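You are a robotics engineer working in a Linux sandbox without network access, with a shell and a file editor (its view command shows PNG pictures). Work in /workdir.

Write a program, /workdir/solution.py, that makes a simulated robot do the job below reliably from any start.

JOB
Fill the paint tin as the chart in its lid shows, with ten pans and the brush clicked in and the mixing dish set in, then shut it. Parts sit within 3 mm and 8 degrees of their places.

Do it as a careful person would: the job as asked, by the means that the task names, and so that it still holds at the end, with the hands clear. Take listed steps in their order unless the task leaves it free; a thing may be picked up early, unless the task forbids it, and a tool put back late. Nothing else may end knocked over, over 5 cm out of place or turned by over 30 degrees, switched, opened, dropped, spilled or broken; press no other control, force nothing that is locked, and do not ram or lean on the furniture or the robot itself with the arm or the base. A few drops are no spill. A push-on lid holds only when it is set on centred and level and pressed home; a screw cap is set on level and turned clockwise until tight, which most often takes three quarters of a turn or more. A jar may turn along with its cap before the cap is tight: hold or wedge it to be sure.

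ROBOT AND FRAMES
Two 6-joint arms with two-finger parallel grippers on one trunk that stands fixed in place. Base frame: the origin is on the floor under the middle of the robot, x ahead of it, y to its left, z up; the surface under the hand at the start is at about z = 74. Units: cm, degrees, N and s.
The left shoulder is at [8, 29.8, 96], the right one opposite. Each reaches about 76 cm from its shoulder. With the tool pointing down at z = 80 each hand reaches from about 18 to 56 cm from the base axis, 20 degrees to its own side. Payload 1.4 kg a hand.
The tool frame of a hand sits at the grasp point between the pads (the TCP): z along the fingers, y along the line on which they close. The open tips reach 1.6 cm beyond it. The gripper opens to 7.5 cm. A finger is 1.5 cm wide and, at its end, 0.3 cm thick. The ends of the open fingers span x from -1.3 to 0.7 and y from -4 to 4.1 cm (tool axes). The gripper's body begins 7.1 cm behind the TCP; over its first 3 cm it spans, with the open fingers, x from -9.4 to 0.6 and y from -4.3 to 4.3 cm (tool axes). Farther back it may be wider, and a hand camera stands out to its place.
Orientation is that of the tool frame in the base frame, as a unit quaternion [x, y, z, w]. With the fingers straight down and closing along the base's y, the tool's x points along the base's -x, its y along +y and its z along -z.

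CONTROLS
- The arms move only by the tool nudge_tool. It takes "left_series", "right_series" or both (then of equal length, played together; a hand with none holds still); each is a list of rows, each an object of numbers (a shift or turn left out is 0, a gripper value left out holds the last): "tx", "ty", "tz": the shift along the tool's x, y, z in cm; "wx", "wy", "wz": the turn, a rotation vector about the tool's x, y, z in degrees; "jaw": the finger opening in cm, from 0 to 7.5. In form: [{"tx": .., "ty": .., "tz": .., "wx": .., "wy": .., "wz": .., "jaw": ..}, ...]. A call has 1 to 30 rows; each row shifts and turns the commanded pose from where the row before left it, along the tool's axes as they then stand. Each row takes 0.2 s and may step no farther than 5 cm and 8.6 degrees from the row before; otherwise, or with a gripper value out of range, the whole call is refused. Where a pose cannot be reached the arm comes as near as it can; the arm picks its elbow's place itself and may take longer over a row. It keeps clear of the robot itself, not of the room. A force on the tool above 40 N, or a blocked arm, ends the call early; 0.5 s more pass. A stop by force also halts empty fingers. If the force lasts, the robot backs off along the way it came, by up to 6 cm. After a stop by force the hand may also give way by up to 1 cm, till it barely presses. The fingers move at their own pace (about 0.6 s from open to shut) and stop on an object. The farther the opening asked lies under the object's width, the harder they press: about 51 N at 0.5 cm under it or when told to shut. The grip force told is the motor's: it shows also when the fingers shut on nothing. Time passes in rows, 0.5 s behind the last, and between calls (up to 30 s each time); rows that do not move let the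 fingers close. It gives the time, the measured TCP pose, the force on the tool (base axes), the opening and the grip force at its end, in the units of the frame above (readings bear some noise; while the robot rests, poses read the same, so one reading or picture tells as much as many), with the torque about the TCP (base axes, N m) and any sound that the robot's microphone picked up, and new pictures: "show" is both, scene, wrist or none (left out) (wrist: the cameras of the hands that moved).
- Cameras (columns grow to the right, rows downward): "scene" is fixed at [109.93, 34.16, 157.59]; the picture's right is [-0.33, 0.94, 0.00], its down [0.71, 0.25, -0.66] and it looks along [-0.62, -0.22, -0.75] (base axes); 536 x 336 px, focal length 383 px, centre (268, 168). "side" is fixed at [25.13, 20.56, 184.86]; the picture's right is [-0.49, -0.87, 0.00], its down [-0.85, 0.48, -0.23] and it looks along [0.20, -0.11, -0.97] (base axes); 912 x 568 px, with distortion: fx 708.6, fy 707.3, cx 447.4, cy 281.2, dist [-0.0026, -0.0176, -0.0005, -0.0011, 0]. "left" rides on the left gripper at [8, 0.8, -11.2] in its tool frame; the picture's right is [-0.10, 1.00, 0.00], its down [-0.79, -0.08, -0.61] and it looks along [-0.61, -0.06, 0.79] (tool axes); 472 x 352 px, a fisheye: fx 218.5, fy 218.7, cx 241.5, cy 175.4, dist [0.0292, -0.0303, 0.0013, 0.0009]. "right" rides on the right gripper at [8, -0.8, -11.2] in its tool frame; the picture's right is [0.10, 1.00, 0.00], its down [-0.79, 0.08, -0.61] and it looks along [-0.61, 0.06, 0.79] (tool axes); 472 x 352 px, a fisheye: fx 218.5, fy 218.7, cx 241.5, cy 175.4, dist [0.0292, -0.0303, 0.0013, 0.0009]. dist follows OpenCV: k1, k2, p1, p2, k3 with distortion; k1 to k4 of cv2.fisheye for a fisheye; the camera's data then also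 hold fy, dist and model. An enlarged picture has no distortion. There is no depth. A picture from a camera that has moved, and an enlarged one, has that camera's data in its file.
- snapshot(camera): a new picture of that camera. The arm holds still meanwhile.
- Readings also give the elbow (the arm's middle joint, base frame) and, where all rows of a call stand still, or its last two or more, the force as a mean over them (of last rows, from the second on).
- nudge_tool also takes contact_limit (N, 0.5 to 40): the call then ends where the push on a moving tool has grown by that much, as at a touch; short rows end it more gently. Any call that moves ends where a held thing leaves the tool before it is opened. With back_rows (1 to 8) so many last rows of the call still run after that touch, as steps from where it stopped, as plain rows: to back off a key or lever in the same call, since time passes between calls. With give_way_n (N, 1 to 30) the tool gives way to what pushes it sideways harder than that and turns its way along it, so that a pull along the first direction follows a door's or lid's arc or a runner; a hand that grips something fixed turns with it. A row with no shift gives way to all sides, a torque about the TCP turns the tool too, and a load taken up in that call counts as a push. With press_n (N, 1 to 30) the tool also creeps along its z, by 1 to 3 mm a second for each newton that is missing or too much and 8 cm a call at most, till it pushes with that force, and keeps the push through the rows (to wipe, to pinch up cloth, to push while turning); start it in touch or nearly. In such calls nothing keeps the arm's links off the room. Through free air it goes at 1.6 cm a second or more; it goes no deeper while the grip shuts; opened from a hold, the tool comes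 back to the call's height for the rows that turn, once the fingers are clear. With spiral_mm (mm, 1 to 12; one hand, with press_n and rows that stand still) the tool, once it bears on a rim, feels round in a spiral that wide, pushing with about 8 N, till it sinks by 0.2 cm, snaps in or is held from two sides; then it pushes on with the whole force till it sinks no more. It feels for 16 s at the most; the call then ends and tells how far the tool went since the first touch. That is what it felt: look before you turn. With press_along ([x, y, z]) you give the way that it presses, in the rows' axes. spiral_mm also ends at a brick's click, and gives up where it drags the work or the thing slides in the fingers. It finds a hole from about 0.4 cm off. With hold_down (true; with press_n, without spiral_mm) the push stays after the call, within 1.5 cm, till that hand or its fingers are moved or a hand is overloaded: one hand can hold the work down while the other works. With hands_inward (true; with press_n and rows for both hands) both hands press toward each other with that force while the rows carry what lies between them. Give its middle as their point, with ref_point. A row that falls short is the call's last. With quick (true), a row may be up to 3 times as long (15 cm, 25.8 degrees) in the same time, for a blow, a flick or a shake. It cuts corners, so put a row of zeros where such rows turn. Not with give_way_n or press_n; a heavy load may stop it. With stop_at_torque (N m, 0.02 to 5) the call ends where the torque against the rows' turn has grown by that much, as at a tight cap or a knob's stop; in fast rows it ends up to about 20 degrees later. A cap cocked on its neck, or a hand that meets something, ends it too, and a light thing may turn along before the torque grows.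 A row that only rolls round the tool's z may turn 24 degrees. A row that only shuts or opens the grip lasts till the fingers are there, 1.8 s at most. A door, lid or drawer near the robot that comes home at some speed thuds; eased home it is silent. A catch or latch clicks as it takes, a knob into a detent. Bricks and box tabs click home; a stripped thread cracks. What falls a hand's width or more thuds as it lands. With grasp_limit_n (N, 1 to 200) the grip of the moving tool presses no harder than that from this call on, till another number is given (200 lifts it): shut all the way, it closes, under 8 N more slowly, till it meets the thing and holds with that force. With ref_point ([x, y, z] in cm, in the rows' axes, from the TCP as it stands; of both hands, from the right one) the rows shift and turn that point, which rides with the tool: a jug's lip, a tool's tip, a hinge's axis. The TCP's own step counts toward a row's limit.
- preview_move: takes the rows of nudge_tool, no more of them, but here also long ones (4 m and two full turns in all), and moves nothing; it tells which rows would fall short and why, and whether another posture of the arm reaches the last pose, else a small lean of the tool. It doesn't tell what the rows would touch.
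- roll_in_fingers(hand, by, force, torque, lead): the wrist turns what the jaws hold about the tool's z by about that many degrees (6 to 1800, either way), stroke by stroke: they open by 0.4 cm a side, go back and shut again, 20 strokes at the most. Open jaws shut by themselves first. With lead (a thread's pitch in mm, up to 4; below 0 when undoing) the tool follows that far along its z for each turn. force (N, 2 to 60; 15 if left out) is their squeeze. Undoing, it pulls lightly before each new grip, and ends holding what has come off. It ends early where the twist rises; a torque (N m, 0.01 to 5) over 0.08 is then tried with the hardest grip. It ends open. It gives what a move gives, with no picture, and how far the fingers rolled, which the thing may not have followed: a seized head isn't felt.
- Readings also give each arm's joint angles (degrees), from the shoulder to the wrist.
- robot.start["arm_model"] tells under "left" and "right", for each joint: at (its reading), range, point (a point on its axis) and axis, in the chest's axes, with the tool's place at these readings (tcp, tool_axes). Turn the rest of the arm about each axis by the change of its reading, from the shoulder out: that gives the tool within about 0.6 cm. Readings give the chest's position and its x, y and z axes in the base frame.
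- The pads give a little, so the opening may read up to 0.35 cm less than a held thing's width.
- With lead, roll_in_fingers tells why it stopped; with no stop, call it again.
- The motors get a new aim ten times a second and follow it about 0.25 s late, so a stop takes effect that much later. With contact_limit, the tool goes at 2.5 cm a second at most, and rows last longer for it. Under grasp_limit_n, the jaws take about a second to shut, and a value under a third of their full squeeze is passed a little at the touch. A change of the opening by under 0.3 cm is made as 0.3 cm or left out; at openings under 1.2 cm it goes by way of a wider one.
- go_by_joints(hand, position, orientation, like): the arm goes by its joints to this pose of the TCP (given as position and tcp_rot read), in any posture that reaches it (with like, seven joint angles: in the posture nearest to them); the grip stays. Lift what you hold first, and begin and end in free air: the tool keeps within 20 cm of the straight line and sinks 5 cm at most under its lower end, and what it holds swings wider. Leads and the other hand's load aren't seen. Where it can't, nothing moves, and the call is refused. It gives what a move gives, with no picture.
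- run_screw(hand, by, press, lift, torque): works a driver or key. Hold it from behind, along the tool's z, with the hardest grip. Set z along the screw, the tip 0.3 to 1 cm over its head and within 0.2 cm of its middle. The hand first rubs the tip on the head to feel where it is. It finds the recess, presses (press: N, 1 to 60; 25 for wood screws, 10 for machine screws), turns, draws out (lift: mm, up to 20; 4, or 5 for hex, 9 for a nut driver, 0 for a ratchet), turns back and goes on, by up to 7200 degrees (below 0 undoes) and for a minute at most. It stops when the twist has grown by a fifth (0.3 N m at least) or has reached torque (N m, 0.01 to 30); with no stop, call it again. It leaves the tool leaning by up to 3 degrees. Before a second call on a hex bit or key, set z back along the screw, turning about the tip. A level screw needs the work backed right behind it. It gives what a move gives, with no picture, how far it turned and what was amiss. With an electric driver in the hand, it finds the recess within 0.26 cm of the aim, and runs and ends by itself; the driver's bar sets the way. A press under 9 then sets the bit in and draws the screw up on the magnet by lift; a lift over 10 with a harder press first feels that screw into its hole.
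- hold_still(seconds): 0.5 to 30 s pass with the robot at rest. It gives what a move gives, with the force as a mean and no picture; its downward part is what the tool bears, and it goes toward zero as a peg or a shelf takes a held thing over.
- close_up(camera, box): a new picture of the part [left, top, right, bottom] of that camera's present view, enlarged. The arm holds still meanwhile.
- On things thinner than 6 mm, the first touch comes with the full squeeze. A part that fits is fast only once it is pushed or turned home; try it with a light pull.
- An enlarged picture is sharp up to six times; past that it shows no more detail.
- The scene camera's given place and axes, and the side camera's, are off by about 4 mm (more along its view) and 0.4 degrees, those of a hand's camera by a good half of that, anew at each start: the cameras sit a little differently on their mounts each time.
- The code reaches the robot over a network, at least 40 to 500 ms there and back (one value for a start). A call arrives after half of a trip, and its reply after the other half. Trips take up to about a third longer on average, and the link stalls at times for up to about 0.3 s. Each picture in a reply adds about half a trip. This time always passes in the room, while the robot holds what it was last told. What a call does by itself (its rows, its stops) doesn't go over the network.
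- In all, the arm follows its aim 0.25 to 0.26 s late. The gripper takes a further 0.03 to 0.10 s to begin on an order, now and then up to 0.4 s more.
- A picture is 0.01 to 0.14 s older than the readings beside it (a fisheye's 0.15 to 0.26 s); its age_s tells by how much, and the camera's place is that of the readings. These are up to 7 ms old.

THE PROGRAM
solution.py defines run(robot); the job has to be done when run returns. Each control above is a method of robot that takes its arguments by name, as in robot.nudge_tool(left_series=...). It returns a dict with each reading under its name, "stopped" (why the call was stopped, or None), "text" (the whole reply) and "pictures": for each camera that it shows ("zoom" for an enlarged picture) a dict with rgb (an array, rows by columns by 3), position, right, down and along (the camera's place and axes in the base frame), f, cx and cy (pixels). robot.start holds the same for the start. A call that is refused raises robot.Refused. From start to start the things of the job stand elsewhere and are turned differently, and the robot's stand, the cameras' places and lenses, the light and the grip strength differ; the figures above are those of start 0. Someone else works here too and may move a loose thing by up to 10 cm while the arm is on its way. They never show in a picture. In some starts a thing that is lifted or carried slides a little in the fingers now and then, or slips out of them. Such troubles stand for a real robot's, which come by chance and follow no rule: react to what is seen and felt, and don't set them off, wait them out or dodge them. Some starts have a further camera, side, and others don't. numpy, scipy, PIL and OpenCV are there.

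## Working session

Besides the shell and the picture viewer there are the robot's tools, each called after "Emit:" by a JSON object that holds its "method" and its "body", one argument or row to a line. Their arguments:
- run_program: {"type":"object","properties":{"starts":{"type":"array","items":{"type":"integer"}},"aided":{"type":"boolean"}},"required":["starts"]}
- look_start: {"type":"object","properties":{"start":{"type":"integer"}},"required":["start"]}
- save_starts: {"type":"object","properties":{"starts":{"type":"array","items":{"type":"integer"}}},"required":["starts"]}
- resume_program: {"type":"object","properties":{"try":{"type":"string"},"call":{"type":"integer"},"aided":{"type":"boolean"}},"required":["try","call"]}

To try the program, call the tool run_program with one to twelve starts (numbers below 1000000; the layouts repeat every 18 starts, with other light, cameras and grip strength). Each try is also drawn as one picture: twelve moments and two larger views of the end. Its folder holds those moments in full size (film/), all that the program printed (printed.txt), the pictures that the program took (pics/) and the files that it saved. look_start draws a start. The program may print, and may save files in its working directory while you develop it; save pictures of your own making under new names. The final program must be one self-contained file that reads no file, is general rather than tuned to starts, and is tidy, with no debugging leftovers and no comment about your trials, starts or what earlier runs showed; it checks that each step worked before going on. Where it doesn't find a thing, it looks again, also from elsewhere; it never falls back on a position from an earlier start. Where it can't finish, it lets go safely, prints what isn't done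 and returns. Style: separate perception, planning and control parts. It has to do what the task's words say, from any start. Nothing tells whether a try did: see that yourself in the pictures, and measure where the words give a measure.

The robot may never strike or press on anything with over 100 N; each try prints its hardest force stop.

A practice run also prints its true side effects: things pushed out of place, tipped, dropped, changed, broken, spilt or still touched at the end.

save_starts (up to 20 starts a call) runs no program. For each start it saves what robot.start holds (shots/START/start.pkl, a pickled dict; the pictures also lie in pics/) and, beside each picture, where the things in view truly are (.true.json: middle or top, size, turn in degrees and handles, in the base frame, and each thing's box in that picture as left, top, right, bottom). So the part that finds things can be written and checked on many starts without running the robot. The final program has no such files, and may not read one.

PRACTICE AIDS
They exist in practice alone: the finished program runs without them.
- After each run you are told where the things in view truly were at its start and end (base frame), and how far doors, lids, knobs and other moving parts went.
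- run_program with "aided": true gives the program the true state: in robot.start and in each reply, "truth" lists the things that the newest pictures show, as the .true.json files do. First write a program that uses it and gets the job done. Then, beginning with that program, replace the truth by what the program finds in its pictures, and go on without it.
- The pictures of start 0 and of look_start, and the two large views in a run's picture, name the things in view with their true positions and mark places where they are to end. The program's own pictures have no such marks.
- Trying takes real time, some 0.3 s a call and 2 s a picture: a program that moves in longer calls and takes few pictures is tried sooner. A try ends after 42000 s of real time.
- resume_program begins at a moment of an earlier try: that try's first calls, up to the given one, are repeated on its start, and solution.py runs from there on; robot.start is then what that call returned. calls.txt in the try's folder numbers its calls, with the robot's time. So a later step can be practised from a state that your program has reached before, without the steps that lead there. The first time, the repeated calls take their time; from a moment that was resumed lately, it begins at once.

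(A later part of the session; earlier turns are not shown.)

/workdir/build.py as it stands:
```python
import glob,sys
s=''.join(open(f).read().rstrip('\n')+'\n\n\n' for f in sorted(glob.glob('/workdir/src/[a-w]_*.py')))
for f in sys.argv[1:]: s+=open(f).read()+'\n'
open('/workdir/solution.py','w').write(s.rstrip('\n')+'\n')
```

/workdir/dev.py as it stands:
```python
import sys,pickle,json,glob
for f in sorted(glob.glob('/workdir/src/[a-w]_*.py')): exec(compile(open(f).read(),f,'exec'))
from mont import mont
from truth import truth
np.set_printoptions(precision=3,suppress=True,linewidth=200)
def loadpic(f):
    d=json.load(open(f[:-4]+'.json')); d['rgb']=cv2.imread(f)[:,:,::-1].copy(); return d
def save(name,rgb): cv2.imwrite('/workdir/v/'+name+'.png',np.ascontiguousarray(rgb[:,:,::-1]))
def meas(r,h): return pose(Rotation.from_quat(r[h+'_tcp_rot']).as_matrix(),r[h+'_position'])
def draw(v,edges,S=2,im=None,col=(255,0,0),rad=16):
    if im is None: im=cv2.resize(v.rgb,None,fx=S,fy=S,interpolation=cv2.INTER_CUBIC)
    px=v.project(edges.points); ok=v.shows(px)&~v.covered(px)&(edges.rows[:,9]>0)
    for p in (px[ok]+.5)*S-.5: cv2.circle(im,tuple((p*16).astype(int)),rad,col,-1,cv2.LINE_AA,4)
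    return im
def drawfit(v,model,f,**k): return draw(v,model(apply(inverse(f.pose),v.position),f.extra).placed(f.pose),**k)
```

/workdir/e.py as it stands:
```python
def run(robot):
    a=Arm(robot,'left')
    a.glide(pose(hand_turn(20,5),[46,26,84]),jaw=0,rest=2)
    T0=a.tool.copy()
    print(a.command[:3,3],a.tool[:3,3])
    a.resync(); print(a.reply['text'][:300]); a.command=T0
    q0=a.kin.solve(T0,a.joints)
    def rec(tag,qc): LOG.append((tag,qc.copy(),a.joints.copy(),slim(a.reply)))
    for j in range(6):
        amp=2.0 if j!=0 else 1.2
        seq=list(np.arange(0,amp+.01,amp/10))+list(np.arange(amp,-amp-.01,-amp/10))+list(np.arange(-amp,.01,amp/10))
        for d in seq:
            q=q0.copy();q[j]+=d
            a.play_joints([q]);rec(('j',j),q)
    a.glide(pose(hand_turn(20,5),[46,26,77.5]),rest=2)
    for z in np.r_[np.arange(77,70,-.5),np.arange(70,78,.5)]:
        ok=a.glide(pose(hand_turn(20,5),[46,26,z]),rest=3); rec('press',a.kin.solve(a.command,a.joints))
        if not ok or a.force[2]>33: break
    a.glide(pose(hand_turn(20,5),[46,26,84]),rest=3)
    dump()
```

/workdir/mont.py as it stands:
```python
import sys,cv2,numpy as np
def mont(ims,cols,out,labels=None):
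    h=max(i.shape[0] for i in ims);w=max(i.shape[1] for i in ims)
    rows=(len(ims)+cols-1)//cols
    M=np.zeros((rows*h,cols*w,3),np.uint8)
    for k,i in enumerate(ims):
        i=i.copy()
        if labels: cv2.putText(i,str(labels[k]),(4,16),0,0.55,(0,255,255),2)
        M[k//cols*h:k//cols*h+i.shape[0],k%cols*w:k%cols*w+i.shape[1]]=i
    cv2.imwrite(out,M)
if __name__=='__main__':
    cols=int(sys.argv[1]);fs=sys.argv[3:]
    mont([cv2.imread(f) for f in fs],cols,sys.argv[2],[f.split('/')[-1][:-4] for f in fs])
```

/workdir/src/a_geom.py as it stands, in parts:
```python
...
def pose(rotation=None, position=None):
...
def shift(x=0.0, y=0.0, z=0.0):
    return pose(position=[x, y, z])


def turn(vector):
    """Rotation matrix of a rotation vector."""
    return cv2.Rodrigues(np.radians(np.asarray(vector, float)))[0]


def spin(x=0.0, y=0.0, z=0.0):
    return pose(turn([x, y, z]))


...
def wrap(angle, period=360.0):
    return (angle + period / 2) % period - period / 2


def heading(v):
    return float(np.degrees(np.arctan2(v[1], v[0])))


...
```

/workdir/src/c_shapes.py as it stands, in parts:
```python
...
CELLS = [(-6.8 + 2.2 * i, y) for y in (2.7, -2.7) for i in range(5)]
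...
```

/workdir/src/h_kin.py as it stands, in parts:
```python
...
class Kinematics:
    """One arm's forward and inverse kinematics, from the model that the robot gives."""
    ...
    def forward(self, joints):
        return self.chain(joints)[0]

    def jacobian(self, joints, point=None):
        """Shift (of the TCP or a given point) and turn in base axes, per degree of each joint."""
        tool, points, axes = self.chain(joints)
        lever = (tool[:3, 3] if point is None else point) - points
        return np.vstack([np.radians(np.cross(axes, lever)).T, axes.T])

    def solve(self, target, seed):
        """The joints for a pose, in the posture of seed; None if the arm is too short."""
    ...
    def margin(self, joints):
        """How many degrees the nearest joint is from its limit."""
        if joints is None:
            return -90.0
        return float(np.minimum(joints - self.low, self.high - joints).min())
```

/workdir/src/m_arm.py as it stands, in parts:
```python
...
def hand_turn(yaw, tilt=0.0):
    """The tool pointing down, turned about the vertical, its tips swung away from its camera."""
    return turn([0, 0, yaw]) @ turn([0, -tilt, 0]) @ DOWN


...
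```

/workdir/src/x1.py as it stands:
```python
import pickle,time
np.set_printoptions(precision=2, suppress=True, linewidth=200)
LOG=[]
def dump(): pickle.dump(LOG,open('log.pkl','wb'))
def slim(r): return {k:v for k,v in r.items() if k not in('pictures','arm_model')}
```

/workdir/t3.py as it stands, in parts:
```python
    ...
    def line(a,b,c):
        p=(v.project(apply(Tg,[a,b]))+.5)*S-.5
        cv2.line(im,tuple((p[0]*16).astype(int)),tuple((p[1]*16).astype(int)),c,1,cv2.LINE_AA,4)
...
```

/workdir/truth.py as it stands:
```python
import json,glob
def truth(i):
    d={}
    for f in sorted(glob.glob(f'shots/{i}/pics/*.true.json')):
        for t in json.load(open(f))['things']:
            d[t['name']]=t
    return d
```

```bash
cd /workdir && cat >> dev.py <<'E'
def plot(series,w=500,h=300,title=''):
    im=np.full((h,w,3),255,np.uint8)
    X=np.concatenate([s[0] for s in series]);Y=np.concatenate([s[1] for s in series])
    x0,x1,y0,y1=X.min(),X.max()+1e-9,Y.min(),Y.max()+1e-9
    f=lambda x,y:np.column_stack([50+(np.asarray(x)-x0)/(x1-x0)*(w-60),h-25-(np.asarray(y)-y0)/(y1-y0)*(h-45)]).astype(int)
    for t in np.linspace(0,1,5):
        p=f([x0+t*(x1-x0)],[y0+t*(y1-y0)])[0]
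        cv2.line(im,(p[0],20),(p[0],h-25),(220,220,220));cv2.line(im,(50,p[1]),(w-10,p[1]),(220,220,220))
        cv2.putText(im,f'{x0+t*(x1-x0):.2f}',(p[0]-20,h-8),0,.4,(0,0,0));cv2.putText(im,f'{y0+t*(y1-y0):.2f}',(2,p[1]+4),0,.4,(0,0,0))
    for s,c in zip(series,[(200,0,0),(0,0,200),(0,150,0),(0,150,200),(150,0,150),(100,100,0)]*3):
        P=f(s[0],s[1]); cv2.polylines(im,[P],False,c,1,cv2.LINE_AA)
        for p in P: cv2.circle(im,tuple(p),2,c,-1)
    cv2.putText(im,title,(55,14),0,.5,(0,0,0))
    return im
E
cat > t7.py <<'E'
from dev import *
L=pickle.load(open('runs/006_start9/log.pkl','rb'))
K=Kinematics(pickle.load(open('shots/9/start.pkl','rb')),'left')
ims=[]
q0=L[0][1]
for j in range(6):
    D=[l for l in L if l[0]==('j',j)]
    ims.append(plot([([l[1][j]-q0[j] for l in D],[l[2][j]-q0[j] for l in D])],title=f'J{j+1} q vs cmd'))
D=[l for l in L if l[0]=='press']
tau=[]
for l in D:
    J=K.jacobian(l[2]); r=l[3]; W=np.r_[r['left_contact_force'],r['left_moment']]
    tau.append(np.degrees(J[:3].T@W[:3])/100+J[3:].T@W[3:])
    if len(tau)%2: print(K.forward(l[1])[2,3].round(1),r['left_position'],W,(l[1]-l[2]).round(2),tau[-1].round(2))
tau=np.array(tau);dq=np.array([l[1]-l[2] for l in D])
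for j in (1,2,3): ims.append(plot([(dq[:,j],tau[:,j])],title=f'J{j+1} tau vs dq'))
mont(ims,3,'v/m.png')
E
python3 t7.py
```

```text
77.0 [46.36, 25.67, 77.97] [-0.4  -1.2   1.5  -0.01  0.04 -0.03] [-0.28  1.23  0.34 -0.49  0.53  0.69] [ 0.53 -0.48 -0.15  0.14 -0.24  0.02]
76.0 [46.49, 25.69, 76.9] [-0.3   0.    2.3  -0.04  0.06 -0.05] [-0.25  1.05  0.51 -0.36  0.5   0.72] [ 0.06 -0.78 -0.29  0.17 -0.08 -0.05]
75.0 [46.56, 25.71, 76.33] [-1.4   0.2   4.1   0.01  0.11 -0.08] [-0.23  1.59  0.67 -0.95  0.48  0.75] [ 0.06 -1.2  -0.16  0.52 -0.04 -0.11]
74.0 [46.55, 25.71, 76.25] [-3.5  -0.2   9.4   0.02  0.02 -0.02] [-0.17  2.73  0.97 -2.48  0.62  0.69] [ 0.25 -2.94 -0.51  1.02 -0.19 -0.06]
73.0 [46.56, 25.71, 76.19] [-5.4   0.5  12.7   0.03  0.06 -0.02] [-0.16  3.89  1.31 -4.09  0.65  0.7 ] [ 0.05 -3.79 -0.37  1.59 -0.13 -0.11]
72.0 [46.56, 25.71, 76.09] [-5.2   0.   18.2  -0.04  0.13 -0.04] [-0.13  4.97  1.68 -5.76  0.7   0.72] [ 0.26 -5.9  -1.45  1.7  -0.37 -0.1 ]
71.0 [46.57, 25.65, 76.01] [-5.5   1.6  22.7  -0.03  0.19 -0.02] [-0.19  6.09  2.02 -7.44  0.75  0.65] [-0.39 -7.5  -2.1   1.97 -0.16 -0.15]
70.0 [46.57, 25.61, 75.93] [-5.2   1.3  26.6  -0.03  0.2   0.  ] [-0.03  6.96  2.76 -9.65  1.25  0.56] [-0.3  -9.06 -2.92  2.03 -0.3  -0.11]
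71.0 [46.58, 25.59, 75.96] [-2.5   0.9  22.9  -0.03  0.25 -0.02] [-0.02  5.52  2.88 -8.3   1.37  0.57] [-0.24 -8.12 -3.2   1.34 -0.29 -0.07]
72.0 [46.58, 25.59, 76.08] [ 0.3   0.5  19.7  -0.01  0.21 -0.03] [ 0.01  4.34  2.74 -6.84  1.46  0.71] [-0.19 -7.49 -3.7   0.54 -0.25 -0.03]
73.0 [46.56, 25.53, 76.16] [ 2.8   0.2  15.6   0.    0.23 -0.09] [-0.06  3.39  2.09 -4.87  1.48  0.64] [-0.12 -6.37 -3.86 -0.16 -0.2  -0.04]
74.0 [46.58, 25.57, 76.22] [ 3.6  -0.1  11.2  -0.04  0.21 -0.07] [ 0.    2.09  2.01 -3.49  1.48  0.59] [-0.05 -4.85 -3.33 -0.46 -0.21  0.  ]
75.0 [46.59, 25.58, 76.3] [ 5.    0.    7.4   0.    0.16 -0.07] [-0.04  0.95  1.7  -1.96  1.34  0.55] [-0.15 -3.7  -3.17 -0.92 -0.07  0.01]
76.0 [46.6, 25.62, 76.37] [ 4.9   0.2   2.3  -0.09  0.07 -0.05] [ 0.02 -0.23  1.41 -0.5   1.34  0.61] [-0.25 -1.79 -2.22 -1.08 -0.04  0.02]
77.0 [46.54, 25.64, 76.44] [ 5.5  -0.8  -0.7  -0.04 -0.04 -0.1 ] [ 0.04 -1.23  0.8   1.12  1.35  0.63] [ 0.19 -0.86 -2.   -1.4  -0.1   0.02]
```

View /workdir/v/m.png

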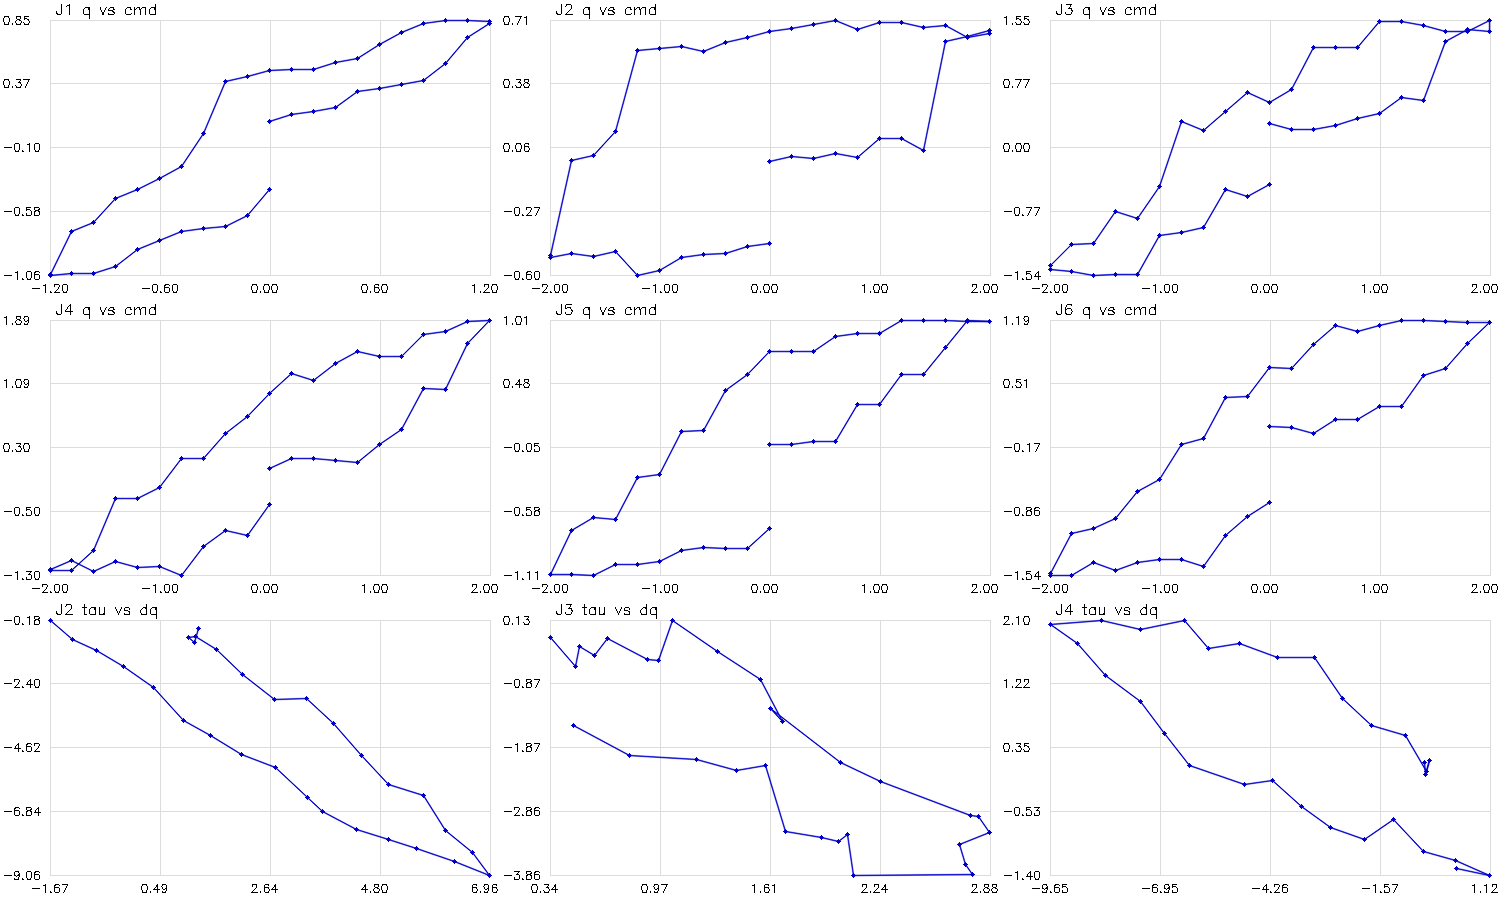

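```bash
cd /workdir
cat > t8.py <<'E'
from dev import *
st=pickle.load(open('shots/0/start.pkl','rb'))
KK={h:Kinematics(st,h) for h in('left','right')}
def ok(K,T):
    az=heading(T[:3,3]-K.shoulder); s=K.axes[0][2]
    q=K.solve(T,[az*s,45,75,50,90,0])
    if q is None: return None
    q[5]=wrap(q[5])
    return q if K.margin(q)>4 and q[2]>33 else None
def mintilt(h,F,hgt):
    for tilt in (10,0,20,-10,25,30,35,40,-20,-30):
        for flip in (0,180):
            T=F@spin(z=flip)@pose(hand_turn(0,tilt),[0,0,hgt])@shift(z=-1.6)
            if ok(KK[h],T) is not None and ok(KK[h],shift(z=2)@T) is not None: return tilt
    return None
fm=lambda t:' --' if t is None else f'{t:3d}'
for i in range(18):
    d=truth(i);t=d['paint tin'];Tt=pose(turn([0,0,t['yaw']]),np.array(t['centre'])-[0,0,.6])
    s=f'{i:2d} '
    for h in KK:
        s+=h[0].upper()+':'+''.join(fm(mintilt(h,Tt@shift(x,y),.7)) for x,y in CELLS)+' dish'+fm(mintilt(h,Tt@shift(5.8,0),.7))+' br'+fm(mintilt(h,Tt@shift(-3.3,0),.7))+' | '
    far=[]
    for k,v in d.items():
        if k in('paint tin','paint tin lid','grey work mat','brush rest','white paint pan','grey paint pan'): continue
        F=pose(turn([0,0,v['yaw']]),v['centre'])
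        r=[mintilt(h,F@spin(z=a),0) for a in (0,90) for h in KK]
        if 'pan' in k and r[0] is None and r[1] is None or 'dish' in k or 'brush' in k: far.append(k.split()[0][:4]+str([x for x in r[:2] if x is not None])+str([x for x in r[2:] if x is not None]))
    print(s,' '.join(far))
E
python3 t8.py
```

```text
 0 L: 10 10 10 10 10 10 10 10 10 10 dish 10 br 10 | R: 10 20 20 25 30 10 20 20 25 30 dish 40 br 20 |  mixi[][] oran[][40, 25] brow[][] pock[][30]
 1 L: 10 10 10 10 10 10 10 10 10 10 dish 10 br 10 | R: 25 30 35 40 -- 20 25 25 30 35 dish -- br 30 |  mixi[10][10] pock[10][10]
 2 L: 10 10 10 10 10 10 10 10 10 10 dish 10 br 10 | R: 10 10 20 20 25 10 10 10 10 20 dish 25 br 10 |  mixi[][20] pock[][25]
 3 L: 10 10 10 10 10 10 10 10 10 10 dish 10 br 10 | R: -- 40 35 30 25 -- 40 35 30 25 dish 20 br 40 |  mixi[20][35] red[][25] brow[][30] pock[][35]
 4 L: 20 20 10 10 10 20 10 10 10 10 dish 10 br 10 | R: -- -- 40 35 30 -- -- -- -- 40 dish 25 br -- |  mixi[20][] pock[][25]
 5 L: 10 10 10 10 10 10 10 10 10 10 dish 10 br 10 | R: 25 20 20 10 10 35 30 25 20 20 dish 10 br 20 |  mixi[0][20] teal[][30] pock[][25]
 6 L: 10 10 10 10 10 10 10 10 10 10 dish 10 br 10 | R: 10 20 20 25 30 10 10 10 20 20 dish 35 br 20 |  mixi[10][10] oran[][35] pock[][25]
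 7 L: 10 10 10 10 10 10 10 10 10 10 dish 10 br 10 | R: 10 10 10 10 20 10 10 20 20 25 dish 25 br 10 |  mixi[10][10] purp[][25] pock[][25]
 8 L: 10 10 10 10 10 10 10 10 10 10 dish 10 br 10 | R: 10 10 20 20 25 25 30 35 35 40 dish 40 br 20 |  mixi[][] oran[][] brow[][30] pock[][35]
 9 L: 10 10 10 10 10 35-10-10  0  0 dish 10 br 20 | R: 20 25 30 35 40 -- -- -- -- -- dish -- br 40 |  mixi[10][10] pock[][25]
10 L: 10 10 10 10 10 10 10 10 10 10 dish 10 br 10 | R: 10 10 20 20 25 20 25 30 35 40 dish 40 br 20 |  mixi[10][10] pock[][30]
11 L: 10 10 10 10 10 10 10 10 10 20 dish 20 br 10 | R: 10 10 10 10 10 10 10 10 10 10 dish 10 br 10 |  mixi[10][10] yell[][40] oran[][] blac[][40] pock[][25]
12 L: 10 10 10 10 10 10 10 10 10 10 dish 10 br 10 | R: 10 10 10 20 20 20 20 25 30 35 dish 35 br 20 |  mixi[10][10] oran[][20] pock[][25]
13 L: 10 10 10 10 10 20 10 10 10 10 dish 10 br 10 | R: 10 10 20 20 25 25 30 35 35 40 dish 40 br 20 |  mixi[35][] oran[][25] teal[][] pock[][25]
14 L: 20 10 10 10 10 25 20 20 10 10 dish 10 br 10 | R: -- -- -- -- -- -- -- -- -- -- dish -- br -- |  mixi[30][] oran[][40] pock[][25]
15 L: 10 10 10 10 10 10 10 10 10 10 dish 10 br 10 | R: -- -- 40 35 30 35 30 25 20 20 dish 20 br 30 |  mixi[10][10] teal[][40] brow[][30] pock[][25]
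16 L: 10 10 10 20 20 10 10 10 10 10 dish 20 br 10 | R: 35 35 30 25 20 20 20 20 10 10 dish 10 br 20 |  mixi[10][10] oran[][20] pock[][25]
17 L: 10 10 10 10 10 10 10 10 10 10 dish 10 br 10 | R: -- -- -- -- 40 -- 40 35 30 25 dish 25 br -- |  mixi[][30] teal[][30] brow[][] pock[][30]
```

```bash
cd /workdir && ls -la . src runs && wc -l src/*.py
```

```text
.:
total 128
drwxr-xr-x  8 agent agent  4096 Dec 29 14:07 .
drwxr-xr-x 22 root  root   4096 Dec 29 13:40 ..
-rw-r--r--  1 agent agent   224 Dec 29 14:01 build.py
-rw-r--r--  1 agent agent  1469 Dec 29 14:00 calib.py
-rw-r--r--  1 agent agent  1905 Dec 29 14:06 dev.py
-rw-r--r--  1 agent agent   931 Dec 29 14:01 e.py
-rw-r--r--  1 agent agent   586 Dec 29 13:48 mont.py
drwxr-xr-x  2 agent agent  4096 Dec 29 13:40 pics
drwxr-xr-x  7 agent agent  4096 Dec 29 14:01 runs
drwxr-xr-x 20 agent agent  4096 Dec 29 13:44 shots
-rw-r--r--  1 agent agent 31910 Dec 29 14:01 solution.py
drwxr-xr-x  2 agent agent  4096 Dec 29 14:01 src
drwxr-xr-x  3 agent agent  4096 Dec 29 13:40 start0
-rw-r--r--  1 agent agent   513 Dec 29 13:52 t1.py
-rw-r--r--  1 agent agent   278 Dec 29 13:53 t2.py
-rw-r--r--  1 agent agent  4941 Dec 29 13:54 t3.py
-rw-r--r--  1 agent agent  1024 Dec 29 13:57 t4.py
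-rw-r--r--  1 agent agent  2375 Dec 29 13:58 t5.py
-rw-r--r--  1 agent agent   448 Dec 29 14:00 t6.py
-rw-r--r--  1 agent agent   784 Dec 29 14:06 t7.py
-rw-r--r--  1 agent agent  1468 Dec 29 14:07 t8.py
-rw-r--r--  1 agent agent   190 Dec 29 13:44 truth.py
drwxr-xr-x  2 agent agent  4096 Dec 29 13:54 v

runs:
total 28
drwxr-xr-x 7 agent agent 4096 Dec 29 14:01 .
drwxr-xr-x 8 agent agent 4096 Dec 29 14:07 ..
drwxr-xr-x 4 agent agent 4096 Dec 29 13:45 002_start0
drwxr-xr-x 4 agent agent 4096 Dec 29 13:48 003_start0
drwxr-xr-x 4 agent agent 4096 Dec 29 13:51 004_start0
drwxr-xr-x 4 agent agent 4096 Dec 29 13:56 005_start9
drwxr-xr-x 4 agent agent 4096 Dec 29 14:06 006_start9

src:
total 56
drwxr-xr-x 2 agent agent 4096 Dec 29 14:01 .
drwxr-xr-x 8 agent agent 4096 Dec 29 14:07 ..
-rw-r--r-- 1 agent agent 6431 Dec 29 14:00 a_geom.py
-rw-r--r-- 1 agent agent 7336 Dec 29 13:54 b_edges.py
-rw-r--r-- 1 agent agent 6199 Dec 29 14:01 c_shapes.py
-rw-r--r-- 1 agent agent 4819 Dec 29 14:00 d_find.py
-rw-r--r-- 1 agent agent 2904 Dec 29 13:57 h_kin.py
-rw-r--r-- 1 agent agent 3061 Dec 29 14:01 m_arm.py
-rw-r--r-- 1 agent agent 2029 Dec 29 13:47 x0.py
-rw-r--r-- 1 agent agent  222 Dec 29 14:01 x1.py
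  174 src/a_geom.py
  153 src/b_edges.py
  145 src/c_shapes.py
   98 src/d_find.py
   61 src/h_kin.py
   69 src/m_arm.py
   41 src/x0.py
    5 src/x1.py
  746 total
```

```bash
cd /workdir && cat src/a_geom.py src/b_edges.py
```

```text
import itertools

import cv2
import numpy as np
from scipy import ndimage
from scipy.optimize import least_squares
from scipy.spatial.transform import Rotation

# =============================================================================
# Geometry: poses are 4x4 matrices in cm, angles are in degrees
# =============================================================================

UP = np.array([0.0, 0.0, 1.0])
GAMMA = 1.6


def pose(rotation=None, position=None):
    m = np.eye(4)
    if rotation is not None:
        m[:3, :3] = rotation
    if position is not None:
        m[:3, 3] = position
    return m


def shift(x=0.0, y=0.0, z=0.0):
    return pose(position=[x, y, z])


def turn(vector):
    """Rotation matrix of a rotation vector."""
    return cv2.Rodrigues(np.radians(np.asarray(vector, float)))[0]


def spin(x=0.0, y=0.0, z=0.0):
    return pose(turn([x, y, z]))


def turn_vector(rotation):
    return Rotation.from_matrix(rotation[:3, :3]).as_rotvec(degrees=True)


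def inverse(m):
    return pose(m[:3, :3].T, -m[:3, :3].T @ m[:3, 3])


def apply(m, points):
    return np.asarray(points, float) @ m[:3, :3].T + m[:3, 3]


def moved(m, step):
    """The pose after a small step (shift, turn) along its own axes."""
    return m @ pose(turn(step[3:6]), step[:3])


def step_between(a, b):
    """The step (shift, turn) along the axes of a that leads to b."""
    d = inverse(a) @ b
    return np.r_[d[:3, 3], turn_vector(d)]


def unit(v):
    v = np.asarray(v, float)
    return v / np.maximum(np.linalg.norm(v, axis=-1, keepdims=True), 1e-12)


def length(v):
    return float(np.linalg.norm(v))


def wrap(angle, period=360.0):
    return (angle + period / 2) % period - period / 2


def heading(v):
    return float(np.degrees(np.arctan2(v[1], v[0])))


def angle_between(a, b):
    return float(np.degrees(np.arccos(np.clip(unit(a) @ unit(b), -1, 1))))


class View:
    """A picture together with its camera's place and lens."""

    def __init__(self, picture):
        self.rgb = np.asarray(picture["rgb"])
        axes = np.column_stack([picture["right"], picture["down"], picture["along"]])
        u, _, vt = np.linalg.svd(axes)
        self.pose = pose(u @ vt, picture["position"])
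        self.focal = np.array([picture["f"], picture.get("fy", picture["f"])], float)
        self.centre = np.array([picture["cx"], picture["cy"]], float) - 0.5
        self.fisheye = picture.get("model") == "fisheye"
        self.dist = np.asarray(picture["dist"], float) if "dist" in picture else None
        self.size = np.array(self.rgb.shape[1::-1])
        self.whiteness = (self.rgb.min(axis=2).astype(np.float32) / 255) ** GAMMA
        self.cover = np.zeros(self.rgb.shape[:2], np.uint8)

    @property
    def position(self):
        return self.pose[:3, 3]

    def project(self, points):
        """Pixels of points given in the base frame."""
        p = (np.asarray(points, float) - self.pose[:3, 3]) @ self.pose[:3, :3]
        if self.fisheye:
            r = np.maximum(np.hypot(p[..., 0], p[..., 1]), 1e-9)
            theta = np.arctan2(r, p[..., 2])
            t2, k = np.minimum(theta, 1.35) ** 2, self.dist
            bent = theta * (1 + t2 * (k[0] + t2 * (k[1] + t2 * (k[2] + t2 * k[3]))))
            flat = p[..., :2] * (bent / r)[..., None]
        else:
            flat = p[..., :2] / np.maximum(p[..., 2:], 1e-3)
            if self.dist is not None:
                k1, k2, p1, p2, k3 = self.dist
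                x, y = flat[..., 0], flat[..., 1]
                r2 = np.minimum(x * x + y * y, 1.5)
                gain = 1 + r2 * (k1 + r2 * (k2 + r2 * k3))
                flat = np.stack([x * gain + 2 * p1 * x * y + p2 * (r2 + 2 * x * x),
                                 y * gain + p1 * (r2 + 2 * y * y) + 2 * p2 * x * y], -1)
        return flat * self.focal + self.centre

    def rays(self, pixels):
        """Unit directions in the base frame through the given pixels."""
        pixels = np.asarray(pixels, float)
        flat = ((pixels - self.centre) / self.focal).reshape(-1, 2)
        if self.fisheye:
            bent = np.maximum(np.linalg.norm(flat, axis=1), 1e-9)
            theta, k = bent.copy(), self.dist
            for _ in range(8):
                t2 = np.minimum(theta, 1.35) ** 2
                theta = bent / (1 + t2 * (k[0] + t2 * (k[1] + t2 * (k[2] + t2 * k[3]))))
            local = np.column_stack([flat * (np.sin(theta) / bent)[:, None], np.cos(theta)])
        else:
            if self.dist is not None:
                flat = cv2.undistortPoints(flat[:, None], np.eye(3), self.dist)[:, 0]
            local = unit(np.column_stack([flat, np.ones(len(flat))]))
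        return (local @ self.pose[:3, :3].T).reshape(pixels.shape[:-1] + (3,))

    def onto_plane(self, pixels, plane):
        """Where the rays through the pixels meet the xy plane of a pose."""
        rays = self.rays(pixels)
        normal = plane[:3, 2]
        reach = (plane[:3, 3] - self.position) @ normal / (rays @ normal)
        return self.position + rays * reach[..., None]

    def shows(self, pixels, margin=2.0):
        inside = np.all((pixels >= margin) & (pixels <= self.size - 1 - margin), axis=-1)
        if self.fisheye:
            inside &= np.linalg.norm(pixels - self.centre, axis=-1) < 1.0 * self.focal[0]
        return inside

    @staticmethod
    def sample(image, pixels):
        """Interpolated values of a one-channel image at the given pixels."""
        at = np.moveaxis(np.asarray(pixels, float), -1, 0)[::-1]
        return ndimage.map_coordinates(image, at, np.float32, 1, "nearest")

    def colours(self, pixels):
        return np.stack([self.sample(self.rgb[..., c], pixels) for c in range(3)], -1)

    def covered(self, pixels):
        """Which pixels are marked as hidden by the hand or by what it holds."""
        return self.sample(self.cover, pixels) > 0

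    def plan_view(self, plane, x_range, y_range, cell):
        """The xy plane of a pose redrawn to scale (columns: x, rows: y), and where it is seen."""
        xs = np.arange(x_range[0], x_range[1], cell)
        ys = np.arange(y_range[0], y_range[1], cell)
        grid = np.stack([*np.meshgrid(xs, ys), np.zeros((len(ys), len(xs)))], -1)
        pixels = self.project(apply(plane, grid)).astype(np.float32)
        image = cv2.remap(self.rgb, pixels[..., 0], pixels[..., 1], cv2.INTER_LINEAR)
        return image, self.shows(pixels) & ~self.covered(pixels)

# =============================================================================
# Perception: fitting the edges of a known shape to pictures
# =============================================================================


class Edges:
    """Points along a model's edges, each with its tangent and the way to its whiter side."""

    def __init__(self, rows=None):
        self.rows = np.zeros((0, 10)) if rows is None else rows

    def add(self, start, end, whiter, count, weight=1.0):
        start, end = np.asarray(start, float), np.asarray(end, float)
        rows = np.empty((count, 10))
        rows[:, :3] = start + np.outer((np.arange(count) + 0.5) / count, end - start)
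        rows[:, 3:6], rows[:, 6:9], rows[:, 9] = unit(end - start), whiter, weight
        self.rows = np.vstack([self.rows, rows])

    def placed(self, m):
        rows = self.rows.copy()
        rows[:, :3] = apply(m, rows[:, :3])
        rows[:, 3:6] = rows[:, 3:6] @ m[:3, :3].T
        rows[:, 6:9] = rows[:, 6:9] @ m[:3, :3].T
        return Edges(rows)

    def only(self, keep):
        return Edges(self.rows[keep])

    def __add__(self, other):
        return Edges(np.vstack([self.rows, other.rows]))

    @property
    def points(self):
        return self.rows[:, :3]


def rectangle_sides(centre, half_x, half_y, trim):
    """Start, end and outward direction of the four sides of a level rectangle."""
    centre = np.asarray(centre, float)
    for sign in (-1, 1):
        out = np.array([sign, 0.0, 0.0])
        run = np.array([0.0, half_y - trim, 0.0])
        yield centre + out * half_x - run, centre + out * half_x + run, out
        out = np.array([0.0, sign, 0.0])
        run = np.array([half_x - trim, 0.0, 0.0])
        yield centre + out * half_y - run, centre + out * half_y + run, out


def hidden_by_box(points, eye, box_pose, half):
    """Which points a box (pose of its middle, half sizes) hides from the eye."""
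    back = inverse(box_pose)
    start = apply(back, eye)
    run = apply(back, points) - start
    run = np.where(np.abs(run) < 1e-9, 1e-9, run)
    a, b = (-np.asarray(half) - start) / run, (np.asarray(half) - start) / run
    enter, leave = np.minimum(a, b).max(-1), np.maximum(a, b).min(-1)
    return (enter < leave) & (enter < 1) & (leave > 0)


def search_edges(view, pixels, normals, reach):
    """Along each normal, the offset and contrast of the best step up in whiteness."""
    offsets = np.arange(-reach - 3, reach + 3.01, 0.5)
    spots = pixels[:, None] + normals[:, None] * offsets[:, None]
    side = np.column_stack([-normals[:, 1], normals[:, 0]])[:, None]
    profile = sum(view.sample(view.whiteness, spots + side * k) for k in (-1, 0, 1)) / 3
    slope = ndimage.gaussian_filter1d(profile, 1.3, axis=1, order=1, mode="nearest")
    peak = np.zeros(slope.shape, bool)
    peak[:, 6:-6] = (slope[:, 6:-6] >= slope[:, 5:-7]) & (slope[:, 6:-6] > slope[:, 7:-5])
    score = np.where(peak, slope * np.exp(-0.5 * (offsets / reach) ** 2), -1.0)
    rows, best = np.arange(len(pixels)), np.clip(score.argmax(1), 6, len(offsets) - 7)
    a, b, c = (slope[rows, best + k] for k in (-1, 0, 1))
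    fine = np.clip(0.5 * (a - c) / np.minimum(a - 2 * b + c, -1e-6), -1, 1)
    dark, light = (255 * profile[rows, best + k] ** (1 / GAMMA) for k in (-3, 3))
    contrast = np.where(score[rows, best] > 0, (light - dark) / (light + dark + 30), 0.0)
    return offsets[best] + 0.5 * fine, contrast


def match_edges(view, edges, reach):
    """Which edge points are in sight, where the picture has them, their normals and weights."""
    pixels = view.project(edges.points)
    tangents = unit(view.project(edges.points + 0.01 * edges.rows[:, 3:6]) - pixels)
    normals = np.column_stack([-tangents[:, 1], tangents[:, 0]])
    whiter = view.project(edges.points + 0.01 * edges.rows[:, 6:9]) - pixels
    normals *= np.where(np.sum(normals * whiter, 1) < 0, -1.0, 1.0)[:, None]
    seen = view.shows(pixels, 4) & ~view.covered(pixels) & (edges.rows[:, 9] > 0)
    if not seen.any():
        return seen, np.zeros((0, 2)), np.zeros((0, 2)), np.zeros(0)
    offsets, contrast = search_edges(view, pixels[seen], normals[seen], reach)
    weights = np.clip((contrast - 0.04) / 0.1, 0, 1) * edges.rows[seen, 9]
    return seen, pixels[seen] + normals[seen] * offsets[:, None], normals[seen], weights


class Fit:
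    """The outcome of fit_edges."""

    def __init__(self, model_pose, extra, share, count, covariance):
        self.pose, self.extra, self.share, self.count = model_pose, extra, share, count
        self.covariance = covariance

    def doubt(self, point=(0.0, 0.0, 0.0)):
        """The standard deviation, in cm, of the place of a point of the model."""
        x, y, z = point
        lever = np.radians([[0, z, -y], [-z, 0, x], [y, -x, 0]])
        jacobian = np.hstack([np.eye(3), lever])
        return float(np.sqrt(np.trace(jacobian @ self.covariance[:6, :6] @ jacobian.T)))


def fit_edges(views, model, guess, spread, reaches, extra=()):
    """Refine a model's pose, and its further parameters, on its edges in the views.

    model(eye, extra) gives the Edges seen from eye, in the model's frame. spread holds how far
    shift, turn and extra may stray from the guess; reaches the search widths, in cm.
    """
    spread, extra = np.asarray(spread, float), np.asarray(extra, float)
    x = np.zeros(len(spread))
    for reach in reaches:
        current = moved(guess, x)
        matches = []
        for view in views:
            eye = apply(inverse(current), view.position)
            edges = model(eye, extra + x[6:])
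            scale = view.focal[0] / length(eye - edges.points.mean(0))
            width = max(reach * scale, 1.5)
            seen, spots, normals, weights = match_edges(view, edges.placed(current), width)
            points = edges.points[seen]
            drifts = [model(eye, extra + x[6:] + 0.01 * e).points[seen] - points
                      for e in np.eye(len(extra))]
            drifts = np.reshape(drifts, (len(extra), len(points), 3)) / 0.01
            matches.append((view, points, drifts, spots, normals, weights, width))
        base = x[6:].copy()

        def misses(x):
            m = moved(guess, x)
            return np.concatenate([
                np.sum((view.project(apply(m, points + np.tensordot(x[6:] - base, drifts, 1)))
                        - spots) * normals, 1)
                for view, points, drifts, spots, normals, _, _ in matches])

        weights = np.concatenate([m[5] for m in matches])
        widths = np.concatenate([np.full(len(m[5]), m[6]) for m in matches])
        miss = misses(x)
        jacobian = np.column_stack([(misses(x + 1e-3 * e) - miss) / 1e-3 for e in np.eye(len(x))])
        step = np.zeros(len(x))
        for softness in (0.6, 0.4, 0.3, 0.3):
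            noise = softness * widths
            w = weights / (1 + ((miss + jacobian @ step) / noise) ** 2) ** 2 / noise ** 2
            normal = jacobian.T @ (jacobian * w[:, None]) + np.diag(spread ** -2)
            step = -np.linalg.solve(normal, jacobian.T @ (w * miss) + x / spread ** 2)
        x = x + step
    agree = (np.abs(misses(x)) < np.maximum(0.9, 0.4 * widths)) & (weights > 0.1)
    return Fit(moved(guess, x), extra + x[6:], agree.sum() / max(len(agree), 1), int(agree.sum()),
               np.linalg.inv(normal))
```

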